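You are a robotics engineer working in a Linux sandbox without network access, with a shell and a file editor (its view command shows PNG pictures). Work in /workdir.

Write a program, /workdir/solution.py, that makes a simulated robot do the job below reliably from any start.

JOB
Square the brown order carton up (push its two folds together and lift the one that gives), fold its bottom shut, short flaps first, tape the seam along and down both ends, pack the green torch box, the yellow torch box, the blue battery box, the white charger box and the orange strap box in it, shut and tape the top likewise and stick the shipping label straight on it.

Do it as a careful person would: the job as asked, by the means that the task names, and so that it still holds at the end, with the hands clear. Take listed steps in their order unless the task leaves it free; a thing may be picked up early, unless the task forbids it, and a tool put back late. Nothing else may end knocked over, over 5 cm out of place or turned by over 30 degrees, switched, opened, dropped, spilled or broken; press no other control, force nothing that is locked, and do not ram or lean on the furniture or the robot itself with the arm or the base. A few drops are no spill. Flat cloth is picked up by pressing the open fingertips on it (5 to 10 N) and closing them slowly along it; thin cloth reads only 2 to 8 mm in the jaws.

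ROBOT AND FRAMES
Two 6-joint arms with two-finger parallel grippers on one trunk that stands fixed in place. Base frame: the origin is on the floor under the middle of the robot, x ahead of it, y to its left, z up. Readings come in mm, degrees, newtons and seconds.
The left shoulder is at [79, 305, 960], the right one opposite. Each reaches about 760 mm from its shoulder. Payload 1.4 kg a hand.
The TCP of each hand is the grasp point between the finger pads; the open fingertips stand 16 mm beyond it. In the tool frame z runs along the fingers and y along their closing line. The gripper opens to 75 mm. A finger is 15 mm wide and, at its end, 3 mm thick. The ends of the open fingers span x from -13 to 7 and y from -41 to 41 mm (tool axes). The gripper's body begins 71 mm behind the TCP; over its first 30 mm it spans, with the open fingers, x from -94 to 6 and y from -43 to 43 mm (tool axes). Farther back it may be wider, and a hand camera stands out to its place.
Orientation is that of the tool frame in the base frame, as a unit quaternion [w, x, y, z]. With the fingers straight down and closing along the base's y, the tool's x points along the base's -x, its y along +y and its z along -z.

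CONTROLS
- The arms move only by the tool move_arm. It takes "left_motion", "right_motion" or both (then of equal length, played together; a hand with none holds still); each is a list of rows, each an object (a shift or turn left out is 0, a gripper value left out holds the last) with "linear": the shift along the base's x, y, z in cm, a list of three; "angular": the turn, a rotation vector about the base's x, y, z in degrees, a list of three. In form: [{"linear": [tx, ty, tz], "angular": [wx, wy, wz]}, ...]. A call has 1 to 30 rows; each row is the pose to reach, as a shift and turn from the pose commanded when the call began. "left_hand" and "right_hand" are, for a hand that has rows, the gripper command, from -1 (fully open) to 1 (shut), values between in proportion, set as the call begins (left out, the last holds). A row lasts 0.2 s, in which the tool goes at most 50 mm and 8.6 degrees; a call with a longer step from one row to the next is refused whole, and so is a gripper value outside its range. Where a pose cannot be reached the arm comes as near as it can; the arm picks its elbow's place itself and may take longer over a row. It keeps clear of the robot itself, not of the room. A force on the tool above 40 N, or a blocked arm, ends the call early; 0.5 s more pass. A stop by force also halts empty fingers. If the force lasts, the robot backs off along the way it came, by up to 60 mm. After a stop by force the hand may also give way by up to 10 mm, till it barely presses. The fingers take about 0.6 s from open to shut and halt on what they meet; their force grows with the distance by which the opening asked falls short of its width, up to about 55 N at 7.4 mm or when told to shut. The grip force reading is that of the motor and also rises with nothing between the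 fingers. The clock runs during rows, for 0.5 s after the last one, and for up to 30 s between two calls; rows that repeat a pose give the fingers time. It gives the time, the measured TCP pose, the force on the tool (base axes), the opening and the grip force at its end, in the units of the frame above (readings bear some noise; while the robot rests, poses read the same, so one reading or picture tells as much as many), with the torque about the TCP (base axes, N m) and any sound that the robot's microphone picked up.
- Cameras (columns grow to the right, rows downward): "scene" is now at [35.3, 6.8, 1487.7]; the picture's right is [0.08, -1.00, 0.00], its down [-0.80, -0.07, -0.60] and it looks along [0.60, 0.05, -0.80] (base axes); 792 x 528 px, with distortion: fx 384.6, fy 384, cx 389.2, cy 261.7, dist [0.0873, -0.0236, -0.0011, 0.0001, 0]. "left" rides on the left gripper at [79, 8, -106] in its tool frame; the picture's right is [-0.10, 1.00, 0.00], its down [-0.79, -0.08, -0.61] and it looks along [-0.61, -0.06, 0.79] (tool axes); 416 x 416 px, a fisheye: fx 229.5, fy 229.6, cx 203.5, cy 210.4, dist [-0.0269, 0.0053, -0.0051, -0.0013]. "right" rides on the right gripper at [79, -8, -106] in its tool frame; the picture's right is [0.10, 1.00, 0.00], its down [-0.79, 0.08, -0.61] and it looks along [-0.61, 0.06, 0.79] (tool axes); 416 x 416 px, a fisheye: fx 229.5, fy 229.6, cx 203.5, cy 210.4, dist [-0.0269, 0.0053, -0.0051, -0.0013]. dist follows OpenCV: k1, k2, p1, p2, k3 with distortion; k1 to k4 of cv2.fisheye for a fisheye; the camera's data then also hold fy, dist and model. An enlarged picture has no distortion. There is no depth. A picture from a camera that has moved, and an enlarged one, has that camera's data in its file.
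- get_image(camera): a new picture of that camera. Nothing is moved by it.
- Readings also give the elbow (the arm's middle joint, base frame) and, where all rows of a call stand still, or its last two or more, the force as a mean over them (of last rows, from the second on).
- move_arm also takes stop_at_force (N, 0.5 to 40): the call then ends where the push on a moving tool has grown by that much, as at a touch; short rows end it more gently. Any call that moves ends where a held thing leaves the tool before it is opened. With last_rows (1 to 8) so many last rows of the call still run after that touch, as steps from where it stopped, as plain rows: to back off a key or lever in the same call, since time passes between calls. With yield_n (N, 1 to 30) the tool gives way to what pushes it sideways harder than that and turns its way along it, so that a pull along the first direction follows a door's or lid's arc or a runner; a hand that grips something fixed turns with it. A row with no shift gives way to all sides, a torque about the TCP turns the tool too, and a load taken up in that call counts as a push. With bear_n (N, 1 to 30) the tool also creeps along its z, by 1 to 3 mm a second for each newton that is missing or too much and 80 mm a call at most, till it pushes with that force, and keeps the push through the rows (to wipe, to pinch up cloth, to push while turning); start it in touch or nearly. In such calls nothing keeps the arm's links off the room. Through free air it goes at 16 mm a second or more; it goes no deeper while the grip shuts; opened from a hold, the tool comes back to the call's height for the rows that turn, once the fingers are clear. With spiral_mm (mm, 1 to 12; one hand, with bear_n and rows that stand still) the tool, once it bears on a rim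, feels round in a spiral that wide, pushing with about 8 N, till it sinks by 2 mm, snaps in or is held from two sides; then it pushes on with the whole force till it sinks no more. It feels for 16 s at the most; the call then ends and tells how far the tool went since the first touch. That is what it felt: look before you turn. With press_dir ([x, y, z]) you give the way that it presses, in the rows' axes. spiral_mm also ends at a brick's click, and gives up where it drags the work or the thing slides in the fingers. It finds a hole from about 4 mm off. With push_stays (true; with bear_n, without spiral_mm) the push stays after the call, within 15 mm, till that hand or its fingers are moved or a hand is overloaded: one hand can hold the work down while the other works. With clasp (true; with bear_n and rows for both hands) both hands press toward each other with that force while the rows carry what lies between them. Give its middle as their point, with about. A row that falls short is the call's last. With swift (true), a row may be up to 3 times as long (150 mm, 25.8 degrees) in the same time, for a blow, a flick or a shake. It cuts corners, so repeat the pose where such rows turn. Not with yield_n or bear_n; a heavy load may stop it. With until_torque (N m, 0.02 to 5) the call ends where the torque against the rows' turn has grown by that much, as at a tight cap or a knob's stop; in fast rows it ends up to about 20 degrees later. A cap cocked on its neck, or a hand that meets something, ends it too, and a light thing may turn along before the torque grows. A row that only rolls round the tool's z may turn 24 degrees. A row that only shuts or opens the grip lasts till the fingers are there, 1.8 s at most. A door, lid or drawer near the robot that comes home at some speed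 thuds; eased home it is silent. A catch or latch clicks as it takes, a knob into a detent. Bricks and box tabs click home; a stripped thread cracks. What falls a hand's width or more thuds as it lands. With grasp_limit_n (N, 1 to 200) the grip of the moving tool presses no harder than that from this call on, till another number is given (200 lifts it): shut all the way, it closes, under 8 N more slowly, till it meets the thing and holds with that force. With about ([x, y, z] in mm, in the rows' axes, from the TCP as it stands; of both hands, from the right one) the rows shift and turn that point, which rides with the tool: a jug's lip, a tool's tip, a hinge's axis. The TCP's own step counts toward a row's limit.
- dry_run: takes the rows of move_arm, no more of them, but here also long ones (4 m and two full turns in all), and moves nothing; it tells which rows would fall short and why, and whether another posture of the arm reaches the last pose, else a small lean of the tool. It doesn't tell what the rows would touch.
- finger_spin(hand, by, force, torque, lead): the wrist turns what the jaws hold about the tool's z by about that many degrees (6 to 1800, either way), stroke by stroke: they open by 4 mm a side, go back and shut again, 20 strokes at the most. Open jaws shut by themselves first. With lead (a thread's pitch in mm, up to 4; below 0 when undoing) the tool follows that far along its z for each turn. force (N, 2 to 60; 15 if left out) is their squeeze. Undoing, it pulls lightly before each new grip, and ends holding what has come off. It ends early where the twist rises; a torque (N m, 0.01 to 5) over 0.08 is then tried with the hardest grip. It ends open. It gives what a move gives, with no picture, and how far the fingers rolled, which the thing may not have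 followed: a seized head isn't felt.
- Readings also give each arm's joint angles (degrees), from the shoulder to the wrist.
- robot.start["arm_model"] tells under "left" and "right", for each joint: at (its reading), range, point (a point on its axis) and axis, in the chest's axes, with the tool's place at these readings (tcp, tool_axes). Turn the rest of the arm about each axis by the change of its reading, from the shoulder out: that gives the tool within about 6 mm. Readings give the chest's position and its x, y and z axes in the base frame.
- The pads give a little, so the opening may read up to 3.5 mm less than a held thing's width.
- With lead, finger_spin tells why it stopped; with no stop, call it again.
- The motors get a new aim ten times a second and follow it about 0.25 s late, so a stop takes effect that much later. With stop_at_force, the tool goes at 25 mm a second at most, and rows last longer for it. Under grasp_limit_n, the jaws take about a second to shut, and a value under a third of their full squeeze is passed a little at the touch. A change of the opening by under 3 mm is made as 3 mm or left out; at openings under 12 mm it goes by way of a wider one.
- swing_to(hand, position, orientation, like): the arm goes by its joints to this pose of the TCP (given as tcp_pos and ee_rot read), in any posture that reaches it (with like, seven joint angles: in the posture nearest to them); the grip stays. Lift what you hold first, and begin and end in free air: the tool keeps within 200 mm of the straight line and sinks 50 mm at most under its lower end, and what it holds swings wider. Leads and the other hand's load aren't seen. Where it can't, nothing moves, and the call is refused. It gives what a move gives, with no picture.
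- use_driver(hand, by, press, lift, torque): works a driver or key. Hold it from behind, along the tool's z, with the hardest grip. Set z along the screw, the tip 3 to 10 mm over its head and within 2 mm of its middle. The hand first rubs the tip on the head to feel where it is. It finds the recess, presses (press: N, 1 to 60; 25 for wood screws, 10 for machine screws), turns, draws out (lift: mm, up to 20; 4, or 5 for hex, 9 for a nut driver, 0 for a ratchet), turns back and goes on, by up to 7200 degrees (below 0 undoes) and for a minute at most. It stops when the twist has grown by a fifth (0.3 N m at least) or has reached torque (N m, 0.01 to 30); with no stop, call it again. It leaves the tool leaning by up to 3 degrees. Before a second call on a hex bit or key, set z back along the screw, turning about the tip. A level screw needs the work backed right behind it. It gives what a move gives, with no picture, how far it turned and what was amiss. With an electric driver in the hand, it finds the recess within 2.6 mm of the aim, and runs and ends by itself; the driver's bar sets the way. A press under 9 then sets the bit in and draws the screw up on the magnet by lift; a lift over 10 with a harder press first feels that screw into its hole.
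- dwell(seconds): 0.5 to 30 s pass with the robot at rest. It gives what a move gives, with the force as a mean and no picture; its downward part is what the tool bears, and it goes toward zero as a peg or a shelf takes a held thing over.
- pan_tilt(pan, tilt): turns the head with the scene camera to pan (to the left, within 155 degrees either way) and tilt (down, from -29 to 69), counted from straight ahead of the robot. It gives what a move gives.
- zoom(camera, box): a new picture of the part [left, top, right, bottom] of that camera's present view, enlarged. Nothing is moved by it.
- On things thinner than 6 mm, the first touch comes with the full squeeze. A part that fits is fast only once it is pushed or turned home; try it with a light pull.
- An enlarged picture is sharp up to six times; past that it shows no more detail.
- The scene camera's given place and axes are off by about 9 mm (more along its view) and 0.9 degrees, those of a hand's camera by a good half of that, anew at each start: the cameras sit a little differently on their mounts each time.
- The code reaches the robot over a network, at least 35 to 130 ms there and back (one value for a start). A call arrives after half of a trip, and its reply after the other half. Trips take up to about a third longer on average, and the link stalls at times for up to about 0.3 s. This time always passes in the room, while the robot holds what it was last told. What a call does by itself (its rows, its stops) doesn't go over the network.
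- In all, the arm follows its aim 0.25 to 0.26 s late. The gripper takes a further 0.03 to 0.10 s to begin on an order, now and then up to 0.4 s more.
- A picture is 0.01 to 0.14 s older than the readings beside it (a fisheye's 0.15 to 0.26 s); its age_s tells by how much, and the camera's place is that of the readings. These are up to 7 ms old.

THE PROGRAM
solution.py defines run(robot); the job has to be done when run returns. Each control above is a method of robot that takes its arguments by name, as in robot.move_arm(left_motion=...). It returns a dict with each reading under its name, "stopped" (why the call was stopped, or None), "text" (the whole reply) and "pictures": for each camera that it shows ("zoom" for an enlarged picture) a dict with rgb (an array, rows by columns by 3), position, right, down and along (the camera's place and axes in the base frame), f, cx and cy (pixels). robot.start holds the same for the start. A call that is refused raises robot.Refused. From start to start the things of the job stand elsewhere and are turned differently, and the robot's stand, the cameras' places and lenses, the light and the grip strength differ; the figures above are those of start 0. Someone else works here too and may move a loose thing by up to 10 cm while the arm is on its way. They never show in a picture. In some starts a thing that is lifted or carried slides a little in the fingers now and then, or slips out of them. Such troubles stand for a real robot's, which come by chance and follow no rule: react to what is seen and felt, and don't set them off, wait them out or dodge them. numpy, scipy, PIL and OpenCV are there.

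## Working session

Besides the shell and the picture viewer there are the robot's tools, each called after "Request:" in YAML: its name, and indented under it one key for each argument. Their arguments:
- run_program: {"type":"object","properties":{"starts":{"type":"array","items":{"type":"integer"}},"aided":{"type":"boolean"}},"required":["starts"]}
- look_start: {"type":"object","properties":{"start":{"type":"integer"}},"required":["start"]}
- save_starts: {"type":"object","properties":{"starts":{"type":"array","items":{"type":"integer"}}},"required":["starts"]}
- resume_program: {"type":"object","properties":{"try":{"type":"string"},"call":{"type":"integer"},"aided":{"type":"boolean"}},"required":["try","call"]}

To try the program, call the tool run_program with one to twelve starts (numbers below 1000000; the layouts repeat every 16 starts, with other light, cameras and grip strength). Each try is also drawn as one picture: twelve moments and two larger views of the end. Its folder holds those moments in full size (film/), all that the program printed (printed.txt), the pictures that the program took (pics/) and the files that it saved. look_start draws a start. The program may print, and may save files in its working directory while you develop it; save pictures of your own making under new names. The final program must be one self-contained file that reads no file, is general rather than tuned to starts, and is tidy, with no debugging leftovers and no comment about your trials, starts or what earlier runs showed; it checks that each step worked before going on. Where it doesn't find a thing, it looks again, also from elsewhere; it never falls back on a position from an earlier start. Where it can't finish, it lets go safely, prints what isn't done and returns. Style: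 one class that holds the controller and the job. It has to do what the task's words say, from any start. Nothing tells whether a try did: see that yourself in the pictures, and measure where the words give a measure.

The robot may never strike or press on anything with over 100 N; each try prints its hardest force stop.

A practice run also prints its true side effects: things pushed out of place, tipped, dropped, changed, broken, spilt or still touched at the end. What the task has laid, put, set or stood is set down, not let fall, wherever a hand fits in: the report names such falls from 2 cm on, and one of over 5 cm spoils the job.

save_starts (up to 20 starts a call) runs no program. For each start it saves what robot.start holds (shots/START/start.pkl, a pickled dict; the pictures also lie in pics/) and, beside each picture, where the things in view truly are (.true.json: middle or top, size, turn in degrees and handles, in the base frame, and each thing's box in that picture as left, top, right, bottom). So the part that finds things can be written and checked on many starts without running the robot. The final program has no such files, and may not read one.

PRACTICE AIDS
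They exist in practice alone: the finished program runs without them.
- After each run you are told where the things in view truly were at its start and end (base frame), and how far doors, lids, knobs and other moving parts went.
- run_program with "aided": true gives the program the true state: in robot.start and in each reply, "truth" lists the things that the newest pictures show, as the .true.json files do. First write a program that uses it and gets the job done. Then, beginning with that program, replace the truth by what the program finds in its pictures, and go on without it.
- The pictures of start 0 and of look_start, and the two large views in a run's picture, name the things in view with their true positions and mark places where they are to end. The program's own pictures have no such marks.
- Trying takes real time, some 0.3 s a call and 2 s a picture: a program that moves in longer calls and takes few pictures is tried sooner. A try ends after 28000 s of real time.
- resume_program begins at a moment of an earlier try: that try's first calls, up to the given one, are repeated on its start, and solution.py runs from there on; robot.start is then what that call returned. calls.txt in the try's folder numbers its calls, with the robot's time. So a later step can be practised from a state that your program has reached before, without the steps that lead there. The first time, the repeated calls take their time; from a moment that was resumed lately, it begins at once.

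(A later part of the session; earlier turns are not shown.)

```bash
cd /workdir; ls; ls dev tmp runs; wc -l dev/*.py
```

```text
dev
pics
runs
shots
solution.py
start0
tmp
dev:
common.py
ctl.py
e1.py
e2.py
e2b.py
e2c.py
e3.py
e3b.py
e4.py
kin.py
mk.py
sheet.py
util.py

runs:
002_start6
003_start8
004_start8
005_start8
006_start8
007_start8
008_start8
009_start0
010_start8
011_start8

tmp:
a.png
all0.png
all1.png
b.png
gs.py
s.png
    7 dev/common.py
  101 dev/ctl.py
   20 dev/e1.py
   32 dev/e2.py
   19 dev/e2b.py
   26 dev/e2c.py
   39 dev/e3.py
   24 dev/e3b.py
   13 dev/e4.py
   99 dev/kin.py
   10 dev/mk.py
   21 dev/sheet.py
   20 dev/util.py
  431 total
```

```bash
cd /workdir; cat dev/kin.py dev/ctl.py dev/common.py dev/mk.py
```

```text
import numpy as np, cv2, pickle, base64, json
from scipy.spatial.transform import Rotation
np.set_printoptions(precision=1, suppress=True, linewidth=200)
TABLE = 740.0
X, Y, Z = np.eye(3)
SIDE = {'left': 1.0, 'right': -1.0}
LOW = np.array([-148.0, -88.0, 2.0, -88.0, 2.0, -118.0])
HIGH = np.array([173.0, 118.0, 175.0, 88.0, 178.0, 118.0])
WRIST_TO_TCP = np.array([44.0, 0.0, 166.3])

def vec(*a): return np.array(a, float)
def unit(v): return np.asarray(v, float) / np.linalg.norm(v)
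def rot(axis, deg): return Rotation.from_rotvec(unit(axis) * np.radians(deg)).as_matrix()
def rotvec(R): return np.degrees(Rotation.from_matrix(R).as_rotvec())
def from_rotvec(v): return Rotation.from_rotvec(np.radians(v)).as_matrix()
def frame(z, x):
    z = unit(z); x = unit(np.asarray(x, float) - z * np.dot(x, z))
    return np.column_stack([x, np.cross(z, x), z])
def pose(p, R=np.eye(3)):
    T = np.eye(4); T[:3, :3] = R; T[:3, 3] = p
    return T
def inv(T): return pose(-T[:3, :3].T @ T[:3, 3], T[:3, :3].T)
def apply(T, p): return np.asarray(p, float) @ T[:3, :3].T + T[:3, 3]
def shifted(T, d): return pose(T[:3, 3] + d, T[:3, :3])
def blend(A, B, t):
    return pose(A[:3, 3] + t * (B[:3, 3] - A[:3, 3]), from_rotvec(t * rotvec(B[:3, :3] @ A[:3, :3].T)) @ A[:3, :3])
def gap(A, B):
    return np.linalg.norm(A[:3, 3] - B[:3, 3]), np.linalg.norm(rotvec(B[:3, :3] @ A[:3, :3].T))

def chain(hand, q):
    s = -SIDE[hand]
    R = rot(Z, s * q[0]); p = vec(60, 300 * SIDE[hand], 960) + R @ vec(20, 0, 0); pts = [p]
    for a, link in zip(q[1:4], (vec(0, 0, 264), vec(-60, 0, 245), vec(0, 0, 74))):
        R = R @ rot(Y, a); p = p + R @ link; pts.append(p)
    R = R @ rot(X, s * (q[4] - 90)) @ rot(Z, s * q[5])
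    return pts, pose(p + R @ WRIST_TO_TCP, R)
def fk(hand, q): return chain(hand, q)[1]
def ik(hand, T):
    """joint angles and the least distance (deg) from a joint's end; negative where out of reach"""
    s = -SIDE[hand]; R = T[:3, :3]
    w = T[:3, 3] - R @ WRIST_TO_TCP - vec(60, 300 * SIDE[hand], 960)
    yaw = np.arctan2(w[1], w[0]); c, n = np.cos(yaw), np.sin(yaw)
    M = np.array([[c, n, 0], [-n, c, 0], [0, 0, 1]]) @ R
    side = -np.arcsin(np.clip(M[1, 2], -1, 1)); pitch = np.arctan2(M[0, 2], M[2, 2])
    if pitch < -1.2: pitch += 2 * np.pi
    roll = np.arctan2(M[1, 0], M[1, 1])
    r, h = np.hypot(w[0], w[1]) - 20 - 74 * np.sin(pitch), w[2] - 74 * np.cos(pitch)
    a, b, off = 264.0, np.hypot(60, 245), np.arctan2(60, 245)
    d = np.hypot(r, h); cb = (d * d - a * a - b * b) / (2 * a * b)
    bend = np.arccos(np.clip(cb, -1, 1))
    q2 = np.arctan2(r, h) - np.arctan2(b * np.sin(bend), a + b * np.cos(bend))
    q3 = bend + off
    q = np.degrees([s * yaw, q2, q3, pitch - q2 - q3, np.pi / 2 + s * side, s * roll])
    return q, min((q - LOW).min(), (HIGH - q).min(), (a + b - d) * 0.7)

def project(cam, P):
    d = np.asarray(P, float) - cam['position']
    x, y, z = d @ cam['right'], d @ cam['down'], d @ cam['along']
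    k = cam.get('dist')
    if cam.get('model') == 'fisheye':
        r = np.hypot(x, y) + 1e-9; t = np.arctan2(r, z); t2 = t * t
        s = t * (1 + t2 * (k[0] + t2 * (k[1] + t2 * (k[2] + t2 * k[3])))) / r
        x, y = x * s, y * s
    else:
        x, y = x / z, y / z
        if k is not None:
            r2 = x * x + y * y; s = 1 + r2 * (k[0] + r2 * (k[1] + r2 * k[4]))
            x, y = x * s + 2 * k[2] * x * y + k[3] * (r2 + 2 * x * x), y * s + k[2] * (r2 + 2 * y * y) + 2 * k[3] * x * y
    return np.stack([cam['cx'] + cam['f'] * x, cam['cy'] + cam.get('fy', cam['f']) * y], -1)
def rays(cam, uv):
    uv = np.asarray(uv, float)
    xd, yd = (uv[..., 0] - cam['cx']) / cam['f'], (uv[..., 1] - cam['cy']) / cam.get('fy', cam['f'])
    k = cam.get('dist'); x, y, z = xd, yd, np.ones_like(xd)
    if cam.get('model') == 'fisheye':
        r = np.hypot(xd, yd) + 1e-9; t = r
        for _ in range(8):
            t2 = t * t; t = r / (1 + t2 * (k[0] + t2 * (k[1] + t2 * (k[2] + t2 * k[3]))))
        x, y, z = xd / r * np.sin(t), yd / r * np.sin(t), np.cos(t)
    elif k is not None:
        for _ in range(8):
            r2 = x * x + y * y; s = 1 + r2 * (k[0] + r2 * (k[1] + r2 * k[4]))
            x, y = (xd - 2 * k[2] * x * y - k[3] * (r2 + 2 * x * x)) / s, (yd - k[2] * (r2 + 2 * y * y) - 2 * k[3] * x * y) / s
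    d = x[..., None] * cam['right'] + y[..., None] * cam['down'] + z[..., None] * cam['along']
    return d / np.linalg.norm(d, axis=-1, keepdims=True)
def on_plane(cam, uv, z):
    d = rays(cam, uv)
    return cam['position'] + d * ((z - cam['position'][2]) / d[..., 2])[..., None]

STIFFNESS = np.array([80.0, 80.0, 80.0, 10.0, 10.0, 10.0])
def joint_axes(hand, q):
    s = -SIDE[hand]; pts, T = chain(hand, q)
    R1 = rot(Z, s * q[0]); R4 = R1 @ rot(Y, q[1] + q[2] + q[3])
    axes = [s * Z, R1[:, 1], R1[:, 1], R1[:, 1], s * R4[:, 0], s * T[:3, 2]]
    return np.array(axes), np.array([vec(60, 300 * SIDE[hand], 960), pts[0], pts[1], pts[2], pts[3], pts[3]])
def loaded(hand, T, *pushes):
    """the pose to command so that the tool rests at T while it gives each (force, point) to the world"""
    q = ik(hand, T)[0]; axes, pts = joint_axes(hand, q)
    tau = sum(np.einsum('ij,ij->i', axes, np.cross(np.asarray(p) - pts, F)) for F, p in pushes) / 1000
    return fk(hand, q + np.degrees(tau / STIFFNESS))
HANDS = ('left', 'right')
class Ctl:
    def __init__(self, robot, state=None):
        self.robot = robot; self.calls = 0; self.truth = {}; self.verbose = True
        self.now = dict(robot.start)
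        self.aim = {}
        if state:
            self.__dict__.update(pickle.loads(base64.b64decode(state)))
        else:
            self.note(robot.start)
            self.aim = {h: self.tool(h) for h in HANDS}
    def save(self, tag=''):
        d = {k: v for k, v in self.__dict__.items() if k != 'robot'}
        d['now'] = {k: v for k, v in self.now.items() if k not in ('pictures',)}
        pickle.dump(d, open('state_%d.pkl' % self.calls, 'wb')); print('== STATE', self.calls, tag)
    def note(self, r):
        self.now.update({k: v for k, v in r.items() if k != 'pictures'})
        for t in r.get('truth') or []: self.truth[t['name'].replace('brown order ', '')] = dict(t, call=self.calls)
    def call(self, name, **k):
        self.calls += 1
        r = getattr(self.robot, name)(**k); self.note(r)
        return r
    def tool(self, h):
        w, x, y, z = self.now[h + '_ee_rot']
        return pose(self.now[h + '_tcp_pos'], Rotation.from_quat([x, y, z, w]).as_matrix())
    def joints(self, h): return np.delete(np.array(self.now[h + '_joint angles'], float), 2)
    def force(self, h): return np.array(self.now[h + '_ft_force'], float)
    def width(self, h): return self.now[h + '_grip_width']
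    def push(self, h, P=None):
        q = self.joints(h); d = np.radians(ik(h, self.aim[h])[0] - q) * STIFFNESS; axes, pts = joint_axes(h, q)
        J = np.cross(axes, (self.tool(h)[:3, 3] if P is None else P) - pts) / 1000; w = np.array([1, 1, 1, 3, 3, 3.])[:, None]
        return np.linalg.lstsq(J * w, d * w[:, 0], rcond=None)[0]
    def show(self, hands, tag=''):
        for h in hands:
            T, A = self.tool(h), self.aim[h]
            print('#%d %s %s p' % (self.calls, tag, h[0]), T[:3, 3], 'e', T[:3, 3] - A[:3, 3], 'F', self.force(h), 'P', self.push(h),
                  'w', self.width(h), 'q', self.joints(h).round().astype(int))
    def play(self, rows, grip=None, tag='', **opts):
        """rows: {hand: [poses]}"""
        n = len(next(iter(rows.values())))
        for i in range(0, n, 30):
            k = dict(opts)
            for h, ps in rows.items():
                A = self.aim[h]
                k[h + '_motion'] = [{'linear': ((T[:3, 3] - A[:3, 3]) / 10).tolist(), 'angular': rotvec(T[:3, :3] @ A[:3, :3].T).tolist()} for T in ps[i:i + 30]]
                if grip and h in grip: k[h + '_hand'] = float(np.clip(1 - grip[h] / 37.5, -1, 1))
            r = self.call('move_arm', **k)
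            short = [key for key in r if 'out of reach' in key]
            extra = [l for l in r['text'].split('\n') if not any(l.startswith(a) for a in ('clock', 'left_', 'right_', 'chest', 'head', 'left joints', 'right joints'))]
            if extra: print('   !', extra)
            if r['stopped'] or short:
                print('   STOPPED', r['stopped'])
                for h in rows: self.aim[h] = self.tool(h)
                self.show(rows, tag)
                return False
            for h, ps in rows.items(): self.aim[h] = ps[min(i + 30, n) - 1]
        if self.verbose: self.show(rows, tag)
        return True
    def go(self, left=None, right=None, step=40.0, turn=7.0, rest=1, **opts):
        ways = {h: (w if isinstance(w, list) else [w]) for h, w in (('left', left), ('right', right)) if w is not None}
        rows = {h: [] for h in ways}; at = {h: self.aim[h] for h in ways}
        for i in range(max(len(w) for w in ways.values())):
            to = {h: w[min(i, len(w) - 1)] for h, w in ways.items()}
            n = max(1, int(np.ceil(max(max(gap(at[h], to[h])[0] / step, gap(at[h], to[h])[1] / turn) for h in ways) - 1e-6)))
            for h in ways: rows[h] += [blend(at[h], to[h], (j + 1) / n) for j in range(n)]
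            at = to
        for h in ways:
            rows[h] += [rows[h][-1]] * rest
            m = min(ik(h, T)[1] for T in rows[h])
            if m < 1: print('   margin', h, m)
        return self.play(rows, **opts)
    def arc(self, h, T, start=None, step=35.0, turn=6.5):
        """poses along a straight line in joint space"""
        A = self.aim[h] if start is None else start
        a = ik(h, A)[0]; b = ik(h, T)[0] if np.ndim(T) == 2 else np.array(T, float)
        ps = [fk(h, a + (b - a) * t) for t in np.linspace(0, 1, 21)]
        n = max(1, int(np.ceil(20 * max(max(gap(p, q)[0] / step, gap(p, q)[1] / turn) for p, q in zip(ps, ps[1:])))))
        return [fk(h, a + (b - a) * (i + 1) / n) for i in range(n)]
    def grip(self, left=None, right=None, rest=4, **opts):
        g = {h: w for h, w in (('left', left), ('right', right)) if w is not None}
        return self.play({h: [self.aim[h]] * rest for h in g}, grip=g, **opts)
    def look(self, camera='scene'):
        p = self.call('get_image', camera=camera)['pictures'][camera]
        if camera == 'scene': self.head = {k: v for k, v in p.items() if k != 'rgb'}
        print('#%d picture %s' % (self.calls, camera))
        return p
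    def close_up(self, P, radius, tag=''):
        cam = self.head; u, v = project(cam, P); w = max(66, radius * cam['f'] / np.dot(np.array(P) - cam['position'], cam['along']))
        u = np.clip(u, w, 792 - w); v = np.clip(v, w * 2 / 3, 528 - w * 2 / 3)
        p = self.call('zoom', camera='scene', box=[int(u - w), int(v - w * 2 / 3), int(u + w), int(v + w * 2 / 3)])['pictures']['zoom']
        print('#%d zoom %s' % (self.calls, tag))
        return p
    def zoom(self, camera, box):
        p = self.call('zoom', camera=camera, box=box)['pictures']['zoom']; print('#%d zoom %s' % (self.calls, camera)); return p
    def tell(self, *words):
        for n, t in self.truth.items():
            if t['call'] == self.calls and any(w in n for w in words):
                print('     T', n, {k: v for k, v in t.items() if k not in ('name', 'call', 'moves', 'shut_open', 'box')})
    def angles(self):
        print('     A', ', '.join('%s %g' % (''.join(w[0] if w != 'back' else 'k' for w in n.split()[1:]), t['now']) for n, t in sorted(self.truth.items()) if t['call'] == self.calls and 'now' in t),
              [(t.get('centre', t.get('top')), t.get('yaw'), t.get('tilt'), t['size']) for n, t in self.truth.items() if t['call'] == self.calls and n in ('carton',)])
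PARK={h:fk(h,[-45,0,88,80,90,-20]) for h in HANDS}
def tip_pose(tip,R,y=0.0,x=-3.0): return pose(np.asarray(tip)-R@vec(x,y,16),R)
def settle(c,h,T,n=2,tol=1.0,axes=(1,1,1)):
    for _ in range(n):
        e=(T[:3,3]-c.tool(h)[:3,3])*np.array(axes)
        if np.linalg.norm(e)<tol: break
        c.go(**{h:shifted(c.aim[h],e)},rest=2)
import sys, base64, os
# usage: mk.py exp.py [state.pkl]
d=os.path.dirname(os.path.abspath(__file__))
src=''.join(open(os.path.join(d,f)).read()+'\n' for f in ('kin.py','ctl.py'))
if os.path.exists(d+'/common.py'): src+=open(d+'/common.py').read()+'\n'
st='None'
if len(sys.argv)>2: st=repr(base64.b64encode(open(sys.argv[2],'rb').read()).decode())
src+='STATE = '+st+'\n'+open(sys.argv[1]).read()
open('/workdir/solution.py','w').write(src)
compile(src,'s','exec')
```

```bash
cd /workdir; cat dev/e3.py dev/e3b.py dev/e4.py tmp/gs.py dev/util.py dev/sheet.py; ls runs/010_start8 runs/009_start0 runs/009_start0/pics; cat shots/8/pics/000_scene.true.json | head -c 6000
```

```text
def run(robot):
    c=Ctl(robot,STATE)
    c.go(left=c.arc('left',PARK['left']),right=c.arc('right',PARK['right']),grip={'left':0,'right':0})
    c.look()
    ins=c.truth['carton inside']; yaw=ins['yaw']+90
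    C=pose(vec(*ins['top'][:2],740),rot(Z,yaw)); C=shifted(C,C[:3,0]*42)   # front wall's middle, on the table
    RC=C[:3,:3]; mid=apply(C,[0,-60,60])
    def both(F,a,t=25,d=18,tl=20,dy=0,down=2.5):
        fold=vec(0,dy-127-180*np.cos(np.radians(a)),4+180*np.sin(np.radians(a))); u=unit(vec(0,dy+127,4)-fold); R=rot(X,t)@frame(-Z,-X)
        T=C@pose(fold+R@vec(3,-3-d*0.3,d-16),R)
        tip=apply(C,[0,dy+129,0]); L1=tip_pose(tip,RC@rot(X,-tl)@frame(-Z,-X))
        return dict(left=loaded('left',L1,(RC@(-F*u*vec(1,1,0.3)+vec(0,0,-down)),tip)),right=loaded('right',T,(RC@(F*u+vec(0,0,0.6 if a>2 else -1)),apply(C,fold))))
    b=both(0,2,8,d=8,down=0,tl=8); L0=shifted(b['left'],RC@vec(0,18,0)); R0=shifted(b['right'],RC@vec(0,-18,0))
    c.go(left=c.arc('left',shifted(L0,vec(0,0,60))))
    c.go(right=c.arc('right',shifted(R0,vec(0,0,60))))
    c.go(left=[shifted(L0,vec(0,0,20)),shifted(L0,vec(0,0,-3))],right=[shifted(R0,vec(0,0,20)),shifted(R0,vec(0,0,-3))],step=10,rest=2)
    c.go(**both(8,2,10,d=8,tl=10),step=8,rest=2)
    c.go(**both(8,8,12,d=8,tl=12),step=8,rest=0);c.go(**both(10,14,20,d=8,tl=20),step=8,rest=1)
    c.close_up(mid,300); c.angles(); c.save('lifted')
    if c.truth['carton back wall']['centre'][2]<760: return
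    for F in (18,22,26):
        ok=c.go(**both(F,14,20,d=8),step=6,rest=3)
        c.close_up(mid,300); c.angles()
        if not ok or c.truth['carton back wall']['now']<172: break
    c.go(**both(4,25,d=10),step=12,rest=2)
    c.close_up(mid,300); c.angles()
    for a,t,d,tl,dy in ((40,25,14,20,0),(55,25,18,25,-30),(70,30,22,35,-80),(90,35,26,45,-120)):
        c.go(**both(2,a,t,d,tl,dy,1.5),step=8,rest=2)
        c.close_up(mid,300); c.angles()
    c.save('90')
    A=c.aim['right']; L=c.aim['left']
    c.go(right=shifted(A,vec(0,-60,0)),step=8,rest=5)
    c.close_up(mid,300); c.angles()
    c.go(**both(2,105,45,26,50,-120,1.5),step=8,rest=5)
    c.close_up(mid,300); c.angles()
    c.go(right=shifted(A,vec(0,-60,0)),step=8,rest=5)
    c.close_up(mid,300); c.angles()
    c.call('dwell',seconds=20)
    c.close_up(mid,300); c.angles(); c.save('free')
def run(robot):
    c=Ctl(robot,STATE)
    C=pose(vec(377,236,740),rot(Z,-5)); C=shifted(C,C[:3,0]*42)
    RC=C[:3,:3]; mid=apply(C,[0,-100,80])
    def both(F,a,t=25,d=18,tl=20,dy=0,down=2.5,up=0):
        fold=vec(0,dy-127-180*np.cos(np.radians(a)),4+180*np.sin(np.radians(a))); u=unit(vec(0,dy+127,4)-fold); R=rot(X,t)@frame(-Z,-X)
        T=C@pose(fold+R@vec(3,-3-d*0.3,d-16),R)
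        tip=apply(C,[0,dy+129,up]); L1=tip_pose(tip,RC@rot(X,-tl)@frame(-Z,-X))
        return dict(left=loaded('left',L1,(RC@(-F*u*vec(1,1,0.3)+vec(0,0,-down)),tip)),right=loaded('right',T,(RC@(F*u+vec(0,0,0.6 if a>2 else -1)),apply(C,fold))))
    c.go(**both(10,22,20,d=8),step=6,rest=1)
    for F in (22,26,30):
        ok=c.go(**both(F,22,20,d=8),step=8,rest=3)
        c.close_up(mid,300); c.angles()
        if not ok or c.truth['carton back wall']['now']<172: break
    c.go(**both(6,28,d=8),step=12,rest=2)
    for a,t,d,tl,dy,up in ((45,25,8,20,0,0),(60,25,8,20,0,6),(70,30,8,30,-60,6),(80,30,8,45,-130,6),(90,35,12,55,-150,2)):
        c.go(**both(5,a,t,d,tl,dy,0,up),step=8,rest=2)
        c.close_up(mid,300); c.angles()
    c.save('90')
    for a in (90,110,125):
        c.go(**both(5,a,40,12,62,-150,0,2),step=8,rest=5)
        c.close_up(mid,300); c.angles()
        c.go(**both(0,a-35,40,12,62,-150,0,2),step=8,rest=5)
        c.close_up(mid,300); c.angles()
def run(robot):
    c=Ctl(robot,STATE); c.verbose=False
    c.go(left=c.arc('left',PARK['left']),right=c.arc('right',PARK['right']))
    p=c.look(); P=vec(430,-60,930)
    v=unit(P-p['position']); out=[]
    side=unit(np.cross(v,Z)); up=np.cross(side,v)
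    for name,R in (('x',frame(-side,-v)),('x2',frame(-side,v)),('y',frame(-side,-up)),('y2',frame(-side,up)),('z',frame(unit(-side*0.2+v),-up))):
        T=pose(P-R@vec(-20,0,-60),R); q,m=ik('right',T); print(name,q,m)
        if m<1: continue
        for w in (75,0):
            c.go(right=c.arc('right',T),grip={'right':w}); c.grip(right=w)
            c.close_up(P,210,name); out.append((name,w,c.tool('right')))
    pickle.dump(out,open('poses.pkl','wb'))
import sys; sys.path.insert(0,'/workdir/dev')
from util import *
ROLLER=vec(141.5,-50.5,0)
def grip(gam,gx=-75): return pose([gx,-17,0],rot(Y,-gam)@frame(-Z,-X))   # tool in the gun frame
def gunpose(P,t,delta,tilt=0):
    g=-Z*np.cos(np.radians(delta))-t*np.sin(np.radians(delta)); gz=np.cross(g,-t); gz=unit(gz); R=np.column_stack([g,np.cross(gz,g),gz])
    return pose(P-R@ROLLER,R)
def stroke(cx,cy,az,top):
    t=-rot(Z,az)@X; c=vec(cx,cy,top)
    return [(c-t*137-Z*45,15),(c-t*137+Z*12,25),(c+Z*12,35),(c+t*137+Z*12,50),(c+t*137-Z*45,55),(c+t*137-Z*45,20)],t
for top in (932,843):
  print('top',top)
  for gam in (-15,0,20,35,50):
    res=[]
    for az in range(-180,180,15):
      for cx in (330,380,430,480,530):
        for cy in (-50,0,50,100,150):
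          pts,t=stroke(cx,cy,az,top)
          m=min(ik('right',gunpose(P,t,d)@grip(gam))[1] for P,d in pts)
          res.append((round(m,1),az,cx,cy))
    res.sort(reverse=True); print(gam,[tuple(map(float,r)) for r in res[:4]],sum(r[0]>3 for r in res))
import sys; sys.path.insert(0,'/workdir/dev')
from kin import *
import glob
def load(path):
    c=json.load(open(path[:-4]+'.json')); c={k:(np.array(v) if isinstance(v,list) else v) for k,v in c.items()}
    c['rgb']=cv2.imread(path)[:,:,::-1].copy(); return c
def ortho(cam,T,xr,yr,res=0.25):
    """picture of plane z=0 of frame T: x up, y left"""
    xs=np.arange(xr[1],xr[0],-res); ys=np.arange(yr[1],yr[0],-res)
    P=np.stack(list(np.meshgrid(xs,ys,indexing='ij'))+[np.zeros((len(xs),len(ys)))],-1)
    uv=project(cam,apply(T,P)).astype(np.float32)
    return cv2.remap(cam['rgb'],uv[...,0],uv[...,1],cv2.INTER_CUBIC)
def grid(im,xr,yr,res,step=20):
    im=im.copy()
    for x in range(int(np.ceil(xr[0]/step))*step,int(xr[1]),step):
        v=int((xr[1]-x)/res); im[v:v+1,::3]=(0,255,0); cv2.putText(im,str(x),(0,v),0,0.4,(255,255,0))
    for y in range(int(np.ceil(yr[0]/step))*step,int(yr[1]),step):
        u=int((yr[1]-y)/res); im[::3,u:u+1]=(0,255,0); cv2.putText(im,str(y),(u,10),0,0.4,(255,255,0))
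    return im
def put(im,name='/workdir/tmp/s.png'): cv2.imwrite(name,np.ascontiguousarray(im[:,:,::-1]))
import sys,glob,cv2,numpy as np
# usage: sheet.py run [cols] [width] [ids...]
run=sorted(glob.glob('/workdir/runs/%s*'%sys.argv[1]))[-1] if sys.argv[1]!='last' else sorted(glob.glob('/workdir/runs/*'))[-1]
cols=int(sys.argv[2]) if len(sys.argv)>2 else 3; W=int(sys.argv[3]) if len(sys.argv)>3 else 500
fs=sorted(glob.glob(run+'/pics/*.png'),key=lambda f:int(f.split('/')[-1].split('_')[0]))
num=lambda f:int(f.split('/')[-1].split('_')[0])
if len(sys.argv)>4:
    keep=[]
    for a in sys.argv[4:]:
        if '-' in a: lo,hi=map(int,a.split('-')); keep+=[f for f in fs if lo<=num(f)<=hi]
        else: keep+=[f for f in fs if num(f)==int(a)]
    fs=keep
else: fs=[f for f in fs if num(f)>0]
H=W*2//3; ims=[]
for f in fs:
    im=cv2.imread(f); s=min(W/im.shape[1],H/im.shape[0]); im=cv2.resize(im,None,fx=s,fy=s,interpolation=cv2.INTER_AREA)
    c=np.zeros((H,W,3),np.uint8); c[:im.shape[0],:im.shape[1]]=im[:H,:W]
    cv2.putText(c,f.split('/')[-1][:-4],(3,14),0,0.5,(0,255,255),1); ims.append(c)
while len(ims)%cols: ims.append(np.zeros((H,W,3),np.uint8))
cv2.imwrite('/workdir/tmp/s.png',np.vstack([np.hstack(ims[i:i+cols]) for i in range(0,len(ims),cols)]))
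print(run,len(fs))
runs/009_start0:
calls.txt
film
film.png
pics
poses.pkl
printed.txt
solution.py

runs/009_start0/pics:
000_left.json
000_left.png
000_right.json
000_right.png
000_scene.json
000_scene.png
002_scene.json
002_scene.png
006_zoom.json
006_zoom.png
009_zoom.json
009_zoom.png
013_zoom.json
013_zoom.png
016_zoom.json
016_zoom.png
020_zoom.json
020_zoom.png
023_zoom.json
023_zoom.png

runs/010_start8:
calls.txt
film
film.png
pics
printed.txt
solution.py
state_25.pkl
state_33.pkl
state_9.pkl
{"time_s": 0.0, "things": [{"name": "green torch box", "centre": [645.0, 503.0, 776.0], "size": [172.0, 56.0, 56.0], "yaw": -95.0, "tilt": 0, "foot_top_z": [748.0, 804.0], "box": [194, 185, 273, 228]}, {"name": "brown order carton inside", "top": [377.0, 236.0, 833.0], "size": [238.0, 168.0], "yaw": -95.0}, {"name": "yellow torch box", "centre": [555.0, 511.0, 776.0], "size": [172.0, 56.0, 56.0], "yaw": -95.0, "tilt": 0, "foot_top_z": [748.0, 804.0], "box": [173, 210, 259, 255]}, {"name": "blue battery box", "centre": [480.0, 570.0, 759.0], "size": [72.0, 40.0, 22.0], "yaw": -95.0, "tilt": 0, "foot_top_z": [748.0, 770.0], "box": [162, 247, 204, 271]}, {"name": "white charger box", "centre": [471.0, 467.0, 765.0], "size": [70.0, 40.0, 34.0], "yaw": -95.0, "tilt": 0, "foot_top_z": [748.0, 782.0], "box": [202, 253, 243, 279]}, {"name": "orange strap box", "centre": [405.0, 525.0, 760.0], "size": [66.0, 36.0, 24.0], "yaw": -95.0, "tilt": 0, "foot_top_z": [748.0, 772.0], "box": [166, 275, 207, 300]}, {"name": "shipping label", "centre": [470.0, -363.0, 823.0], "size": [76.0, 114.0, 0.0], "yaw": -90.0, "tilt": 0, "foot_top_z": [822.0, 824.0]}, {"name": "brown order carton back bottom flap", "centre": [310.0, 61.0, 752.0], "handles": [[270.0, 24.0, 752.0]], "moves": "turns", "axis":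 [-0.09, -1.0, 0.0], "pivot": [356.0, 57.0, 752.0], "now": 0.0, "shut_open": [90.0, 0.0], "box": [319, 325, 446, 394]}, {"name": "brown order carton back wall", "centre": [404.0, 53.0, 752.0], "moves": "turns", "axis": [-1.0, 0.09, 0.0], "pivot": [393.0, -72.0, 750.0], "now": 178.0, "shut_open": [90.0, 0.0], "box": [332, 287, 450, 352]}, {"name": "brown order carton back top flap", "centre": [497.0, 45.0, 752.0], "handles": [[534.0, 41.0, 752.0]], "moves": "turns", "axis": [0.09, 1.0, 0.0], "pivot": [452.0, 49.0, 752.0], "now": 0.0, "shut_open": [90.0, 0.0], "box": [347, 256, 451, 293]}, {"name": "red tape gun", "centre": [403.0, -208.0, 777.0], "size": [307.0, 125.0, 58.0], "yaw": 0.0, "tilt": 0, "foot_top_z": [748.0, 806.0], "handles": [[310.0, -225.0, 777.0]], "box": [485, 286, 545, 411]}, {"name": "brown order carton front bottom flap", "centre": [326.0, 240.0, 742.0], "handles": [[292.0, 284.0, 742.0]], "moves": "turns", "axis": [0.09, 1.0, 0.0], "pivot": [371.0, 236.0, 742.0], "now": 0.0, "shut_open": [90.0, 0.0], "box": [238, 326, 350, 375]}, {"name": "brown order carton left bottom flap", "centre": [333.0, 275.0, 749.0], "handles": [[293.0, 249.0, 750.0]], "moves": "turns", "axis": [-0.09, -1.0, 0.03], "pivot": [378.0, 271.0, 749.0], "now": 0.0, "shut_open": [90.0, 0.0], "box": [238, 307, 332, 364]}, {"name": "brown order carton left wall", "centre": [422.0, 267.0, 749.0], "moves": "turns", "axis": [-1.0, 0.09, 0.0], "pivot": [415.0, 177.0, 750.0], "now": 2.0, "shut_open": [90.0, 0.0], "box": [256, 274, 346, 324]}, {"name": "brown order carton front top flap", "centre": [513.0, 224.0, 742.0], "handles": [[550.0, 220.0, 742.0]], "moves": "turns", "axis": [-0.09, -1.0, 0.0], "pivot": [467.0, 228.0, 742.0], "now": 0.0, "shut_open": [90.0, 0.0], "box": [290, 245, 358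, 288]}, {"name": "packing tools board", "centre": [405.0, -293.0, 744.0], "size": [270.0, 340.0, 8.0], "yaw": -90.0, "tilt": 0, "foot_top_z": [740.0, 748.0], "box": [490, 275, 603, 435]}]}
```

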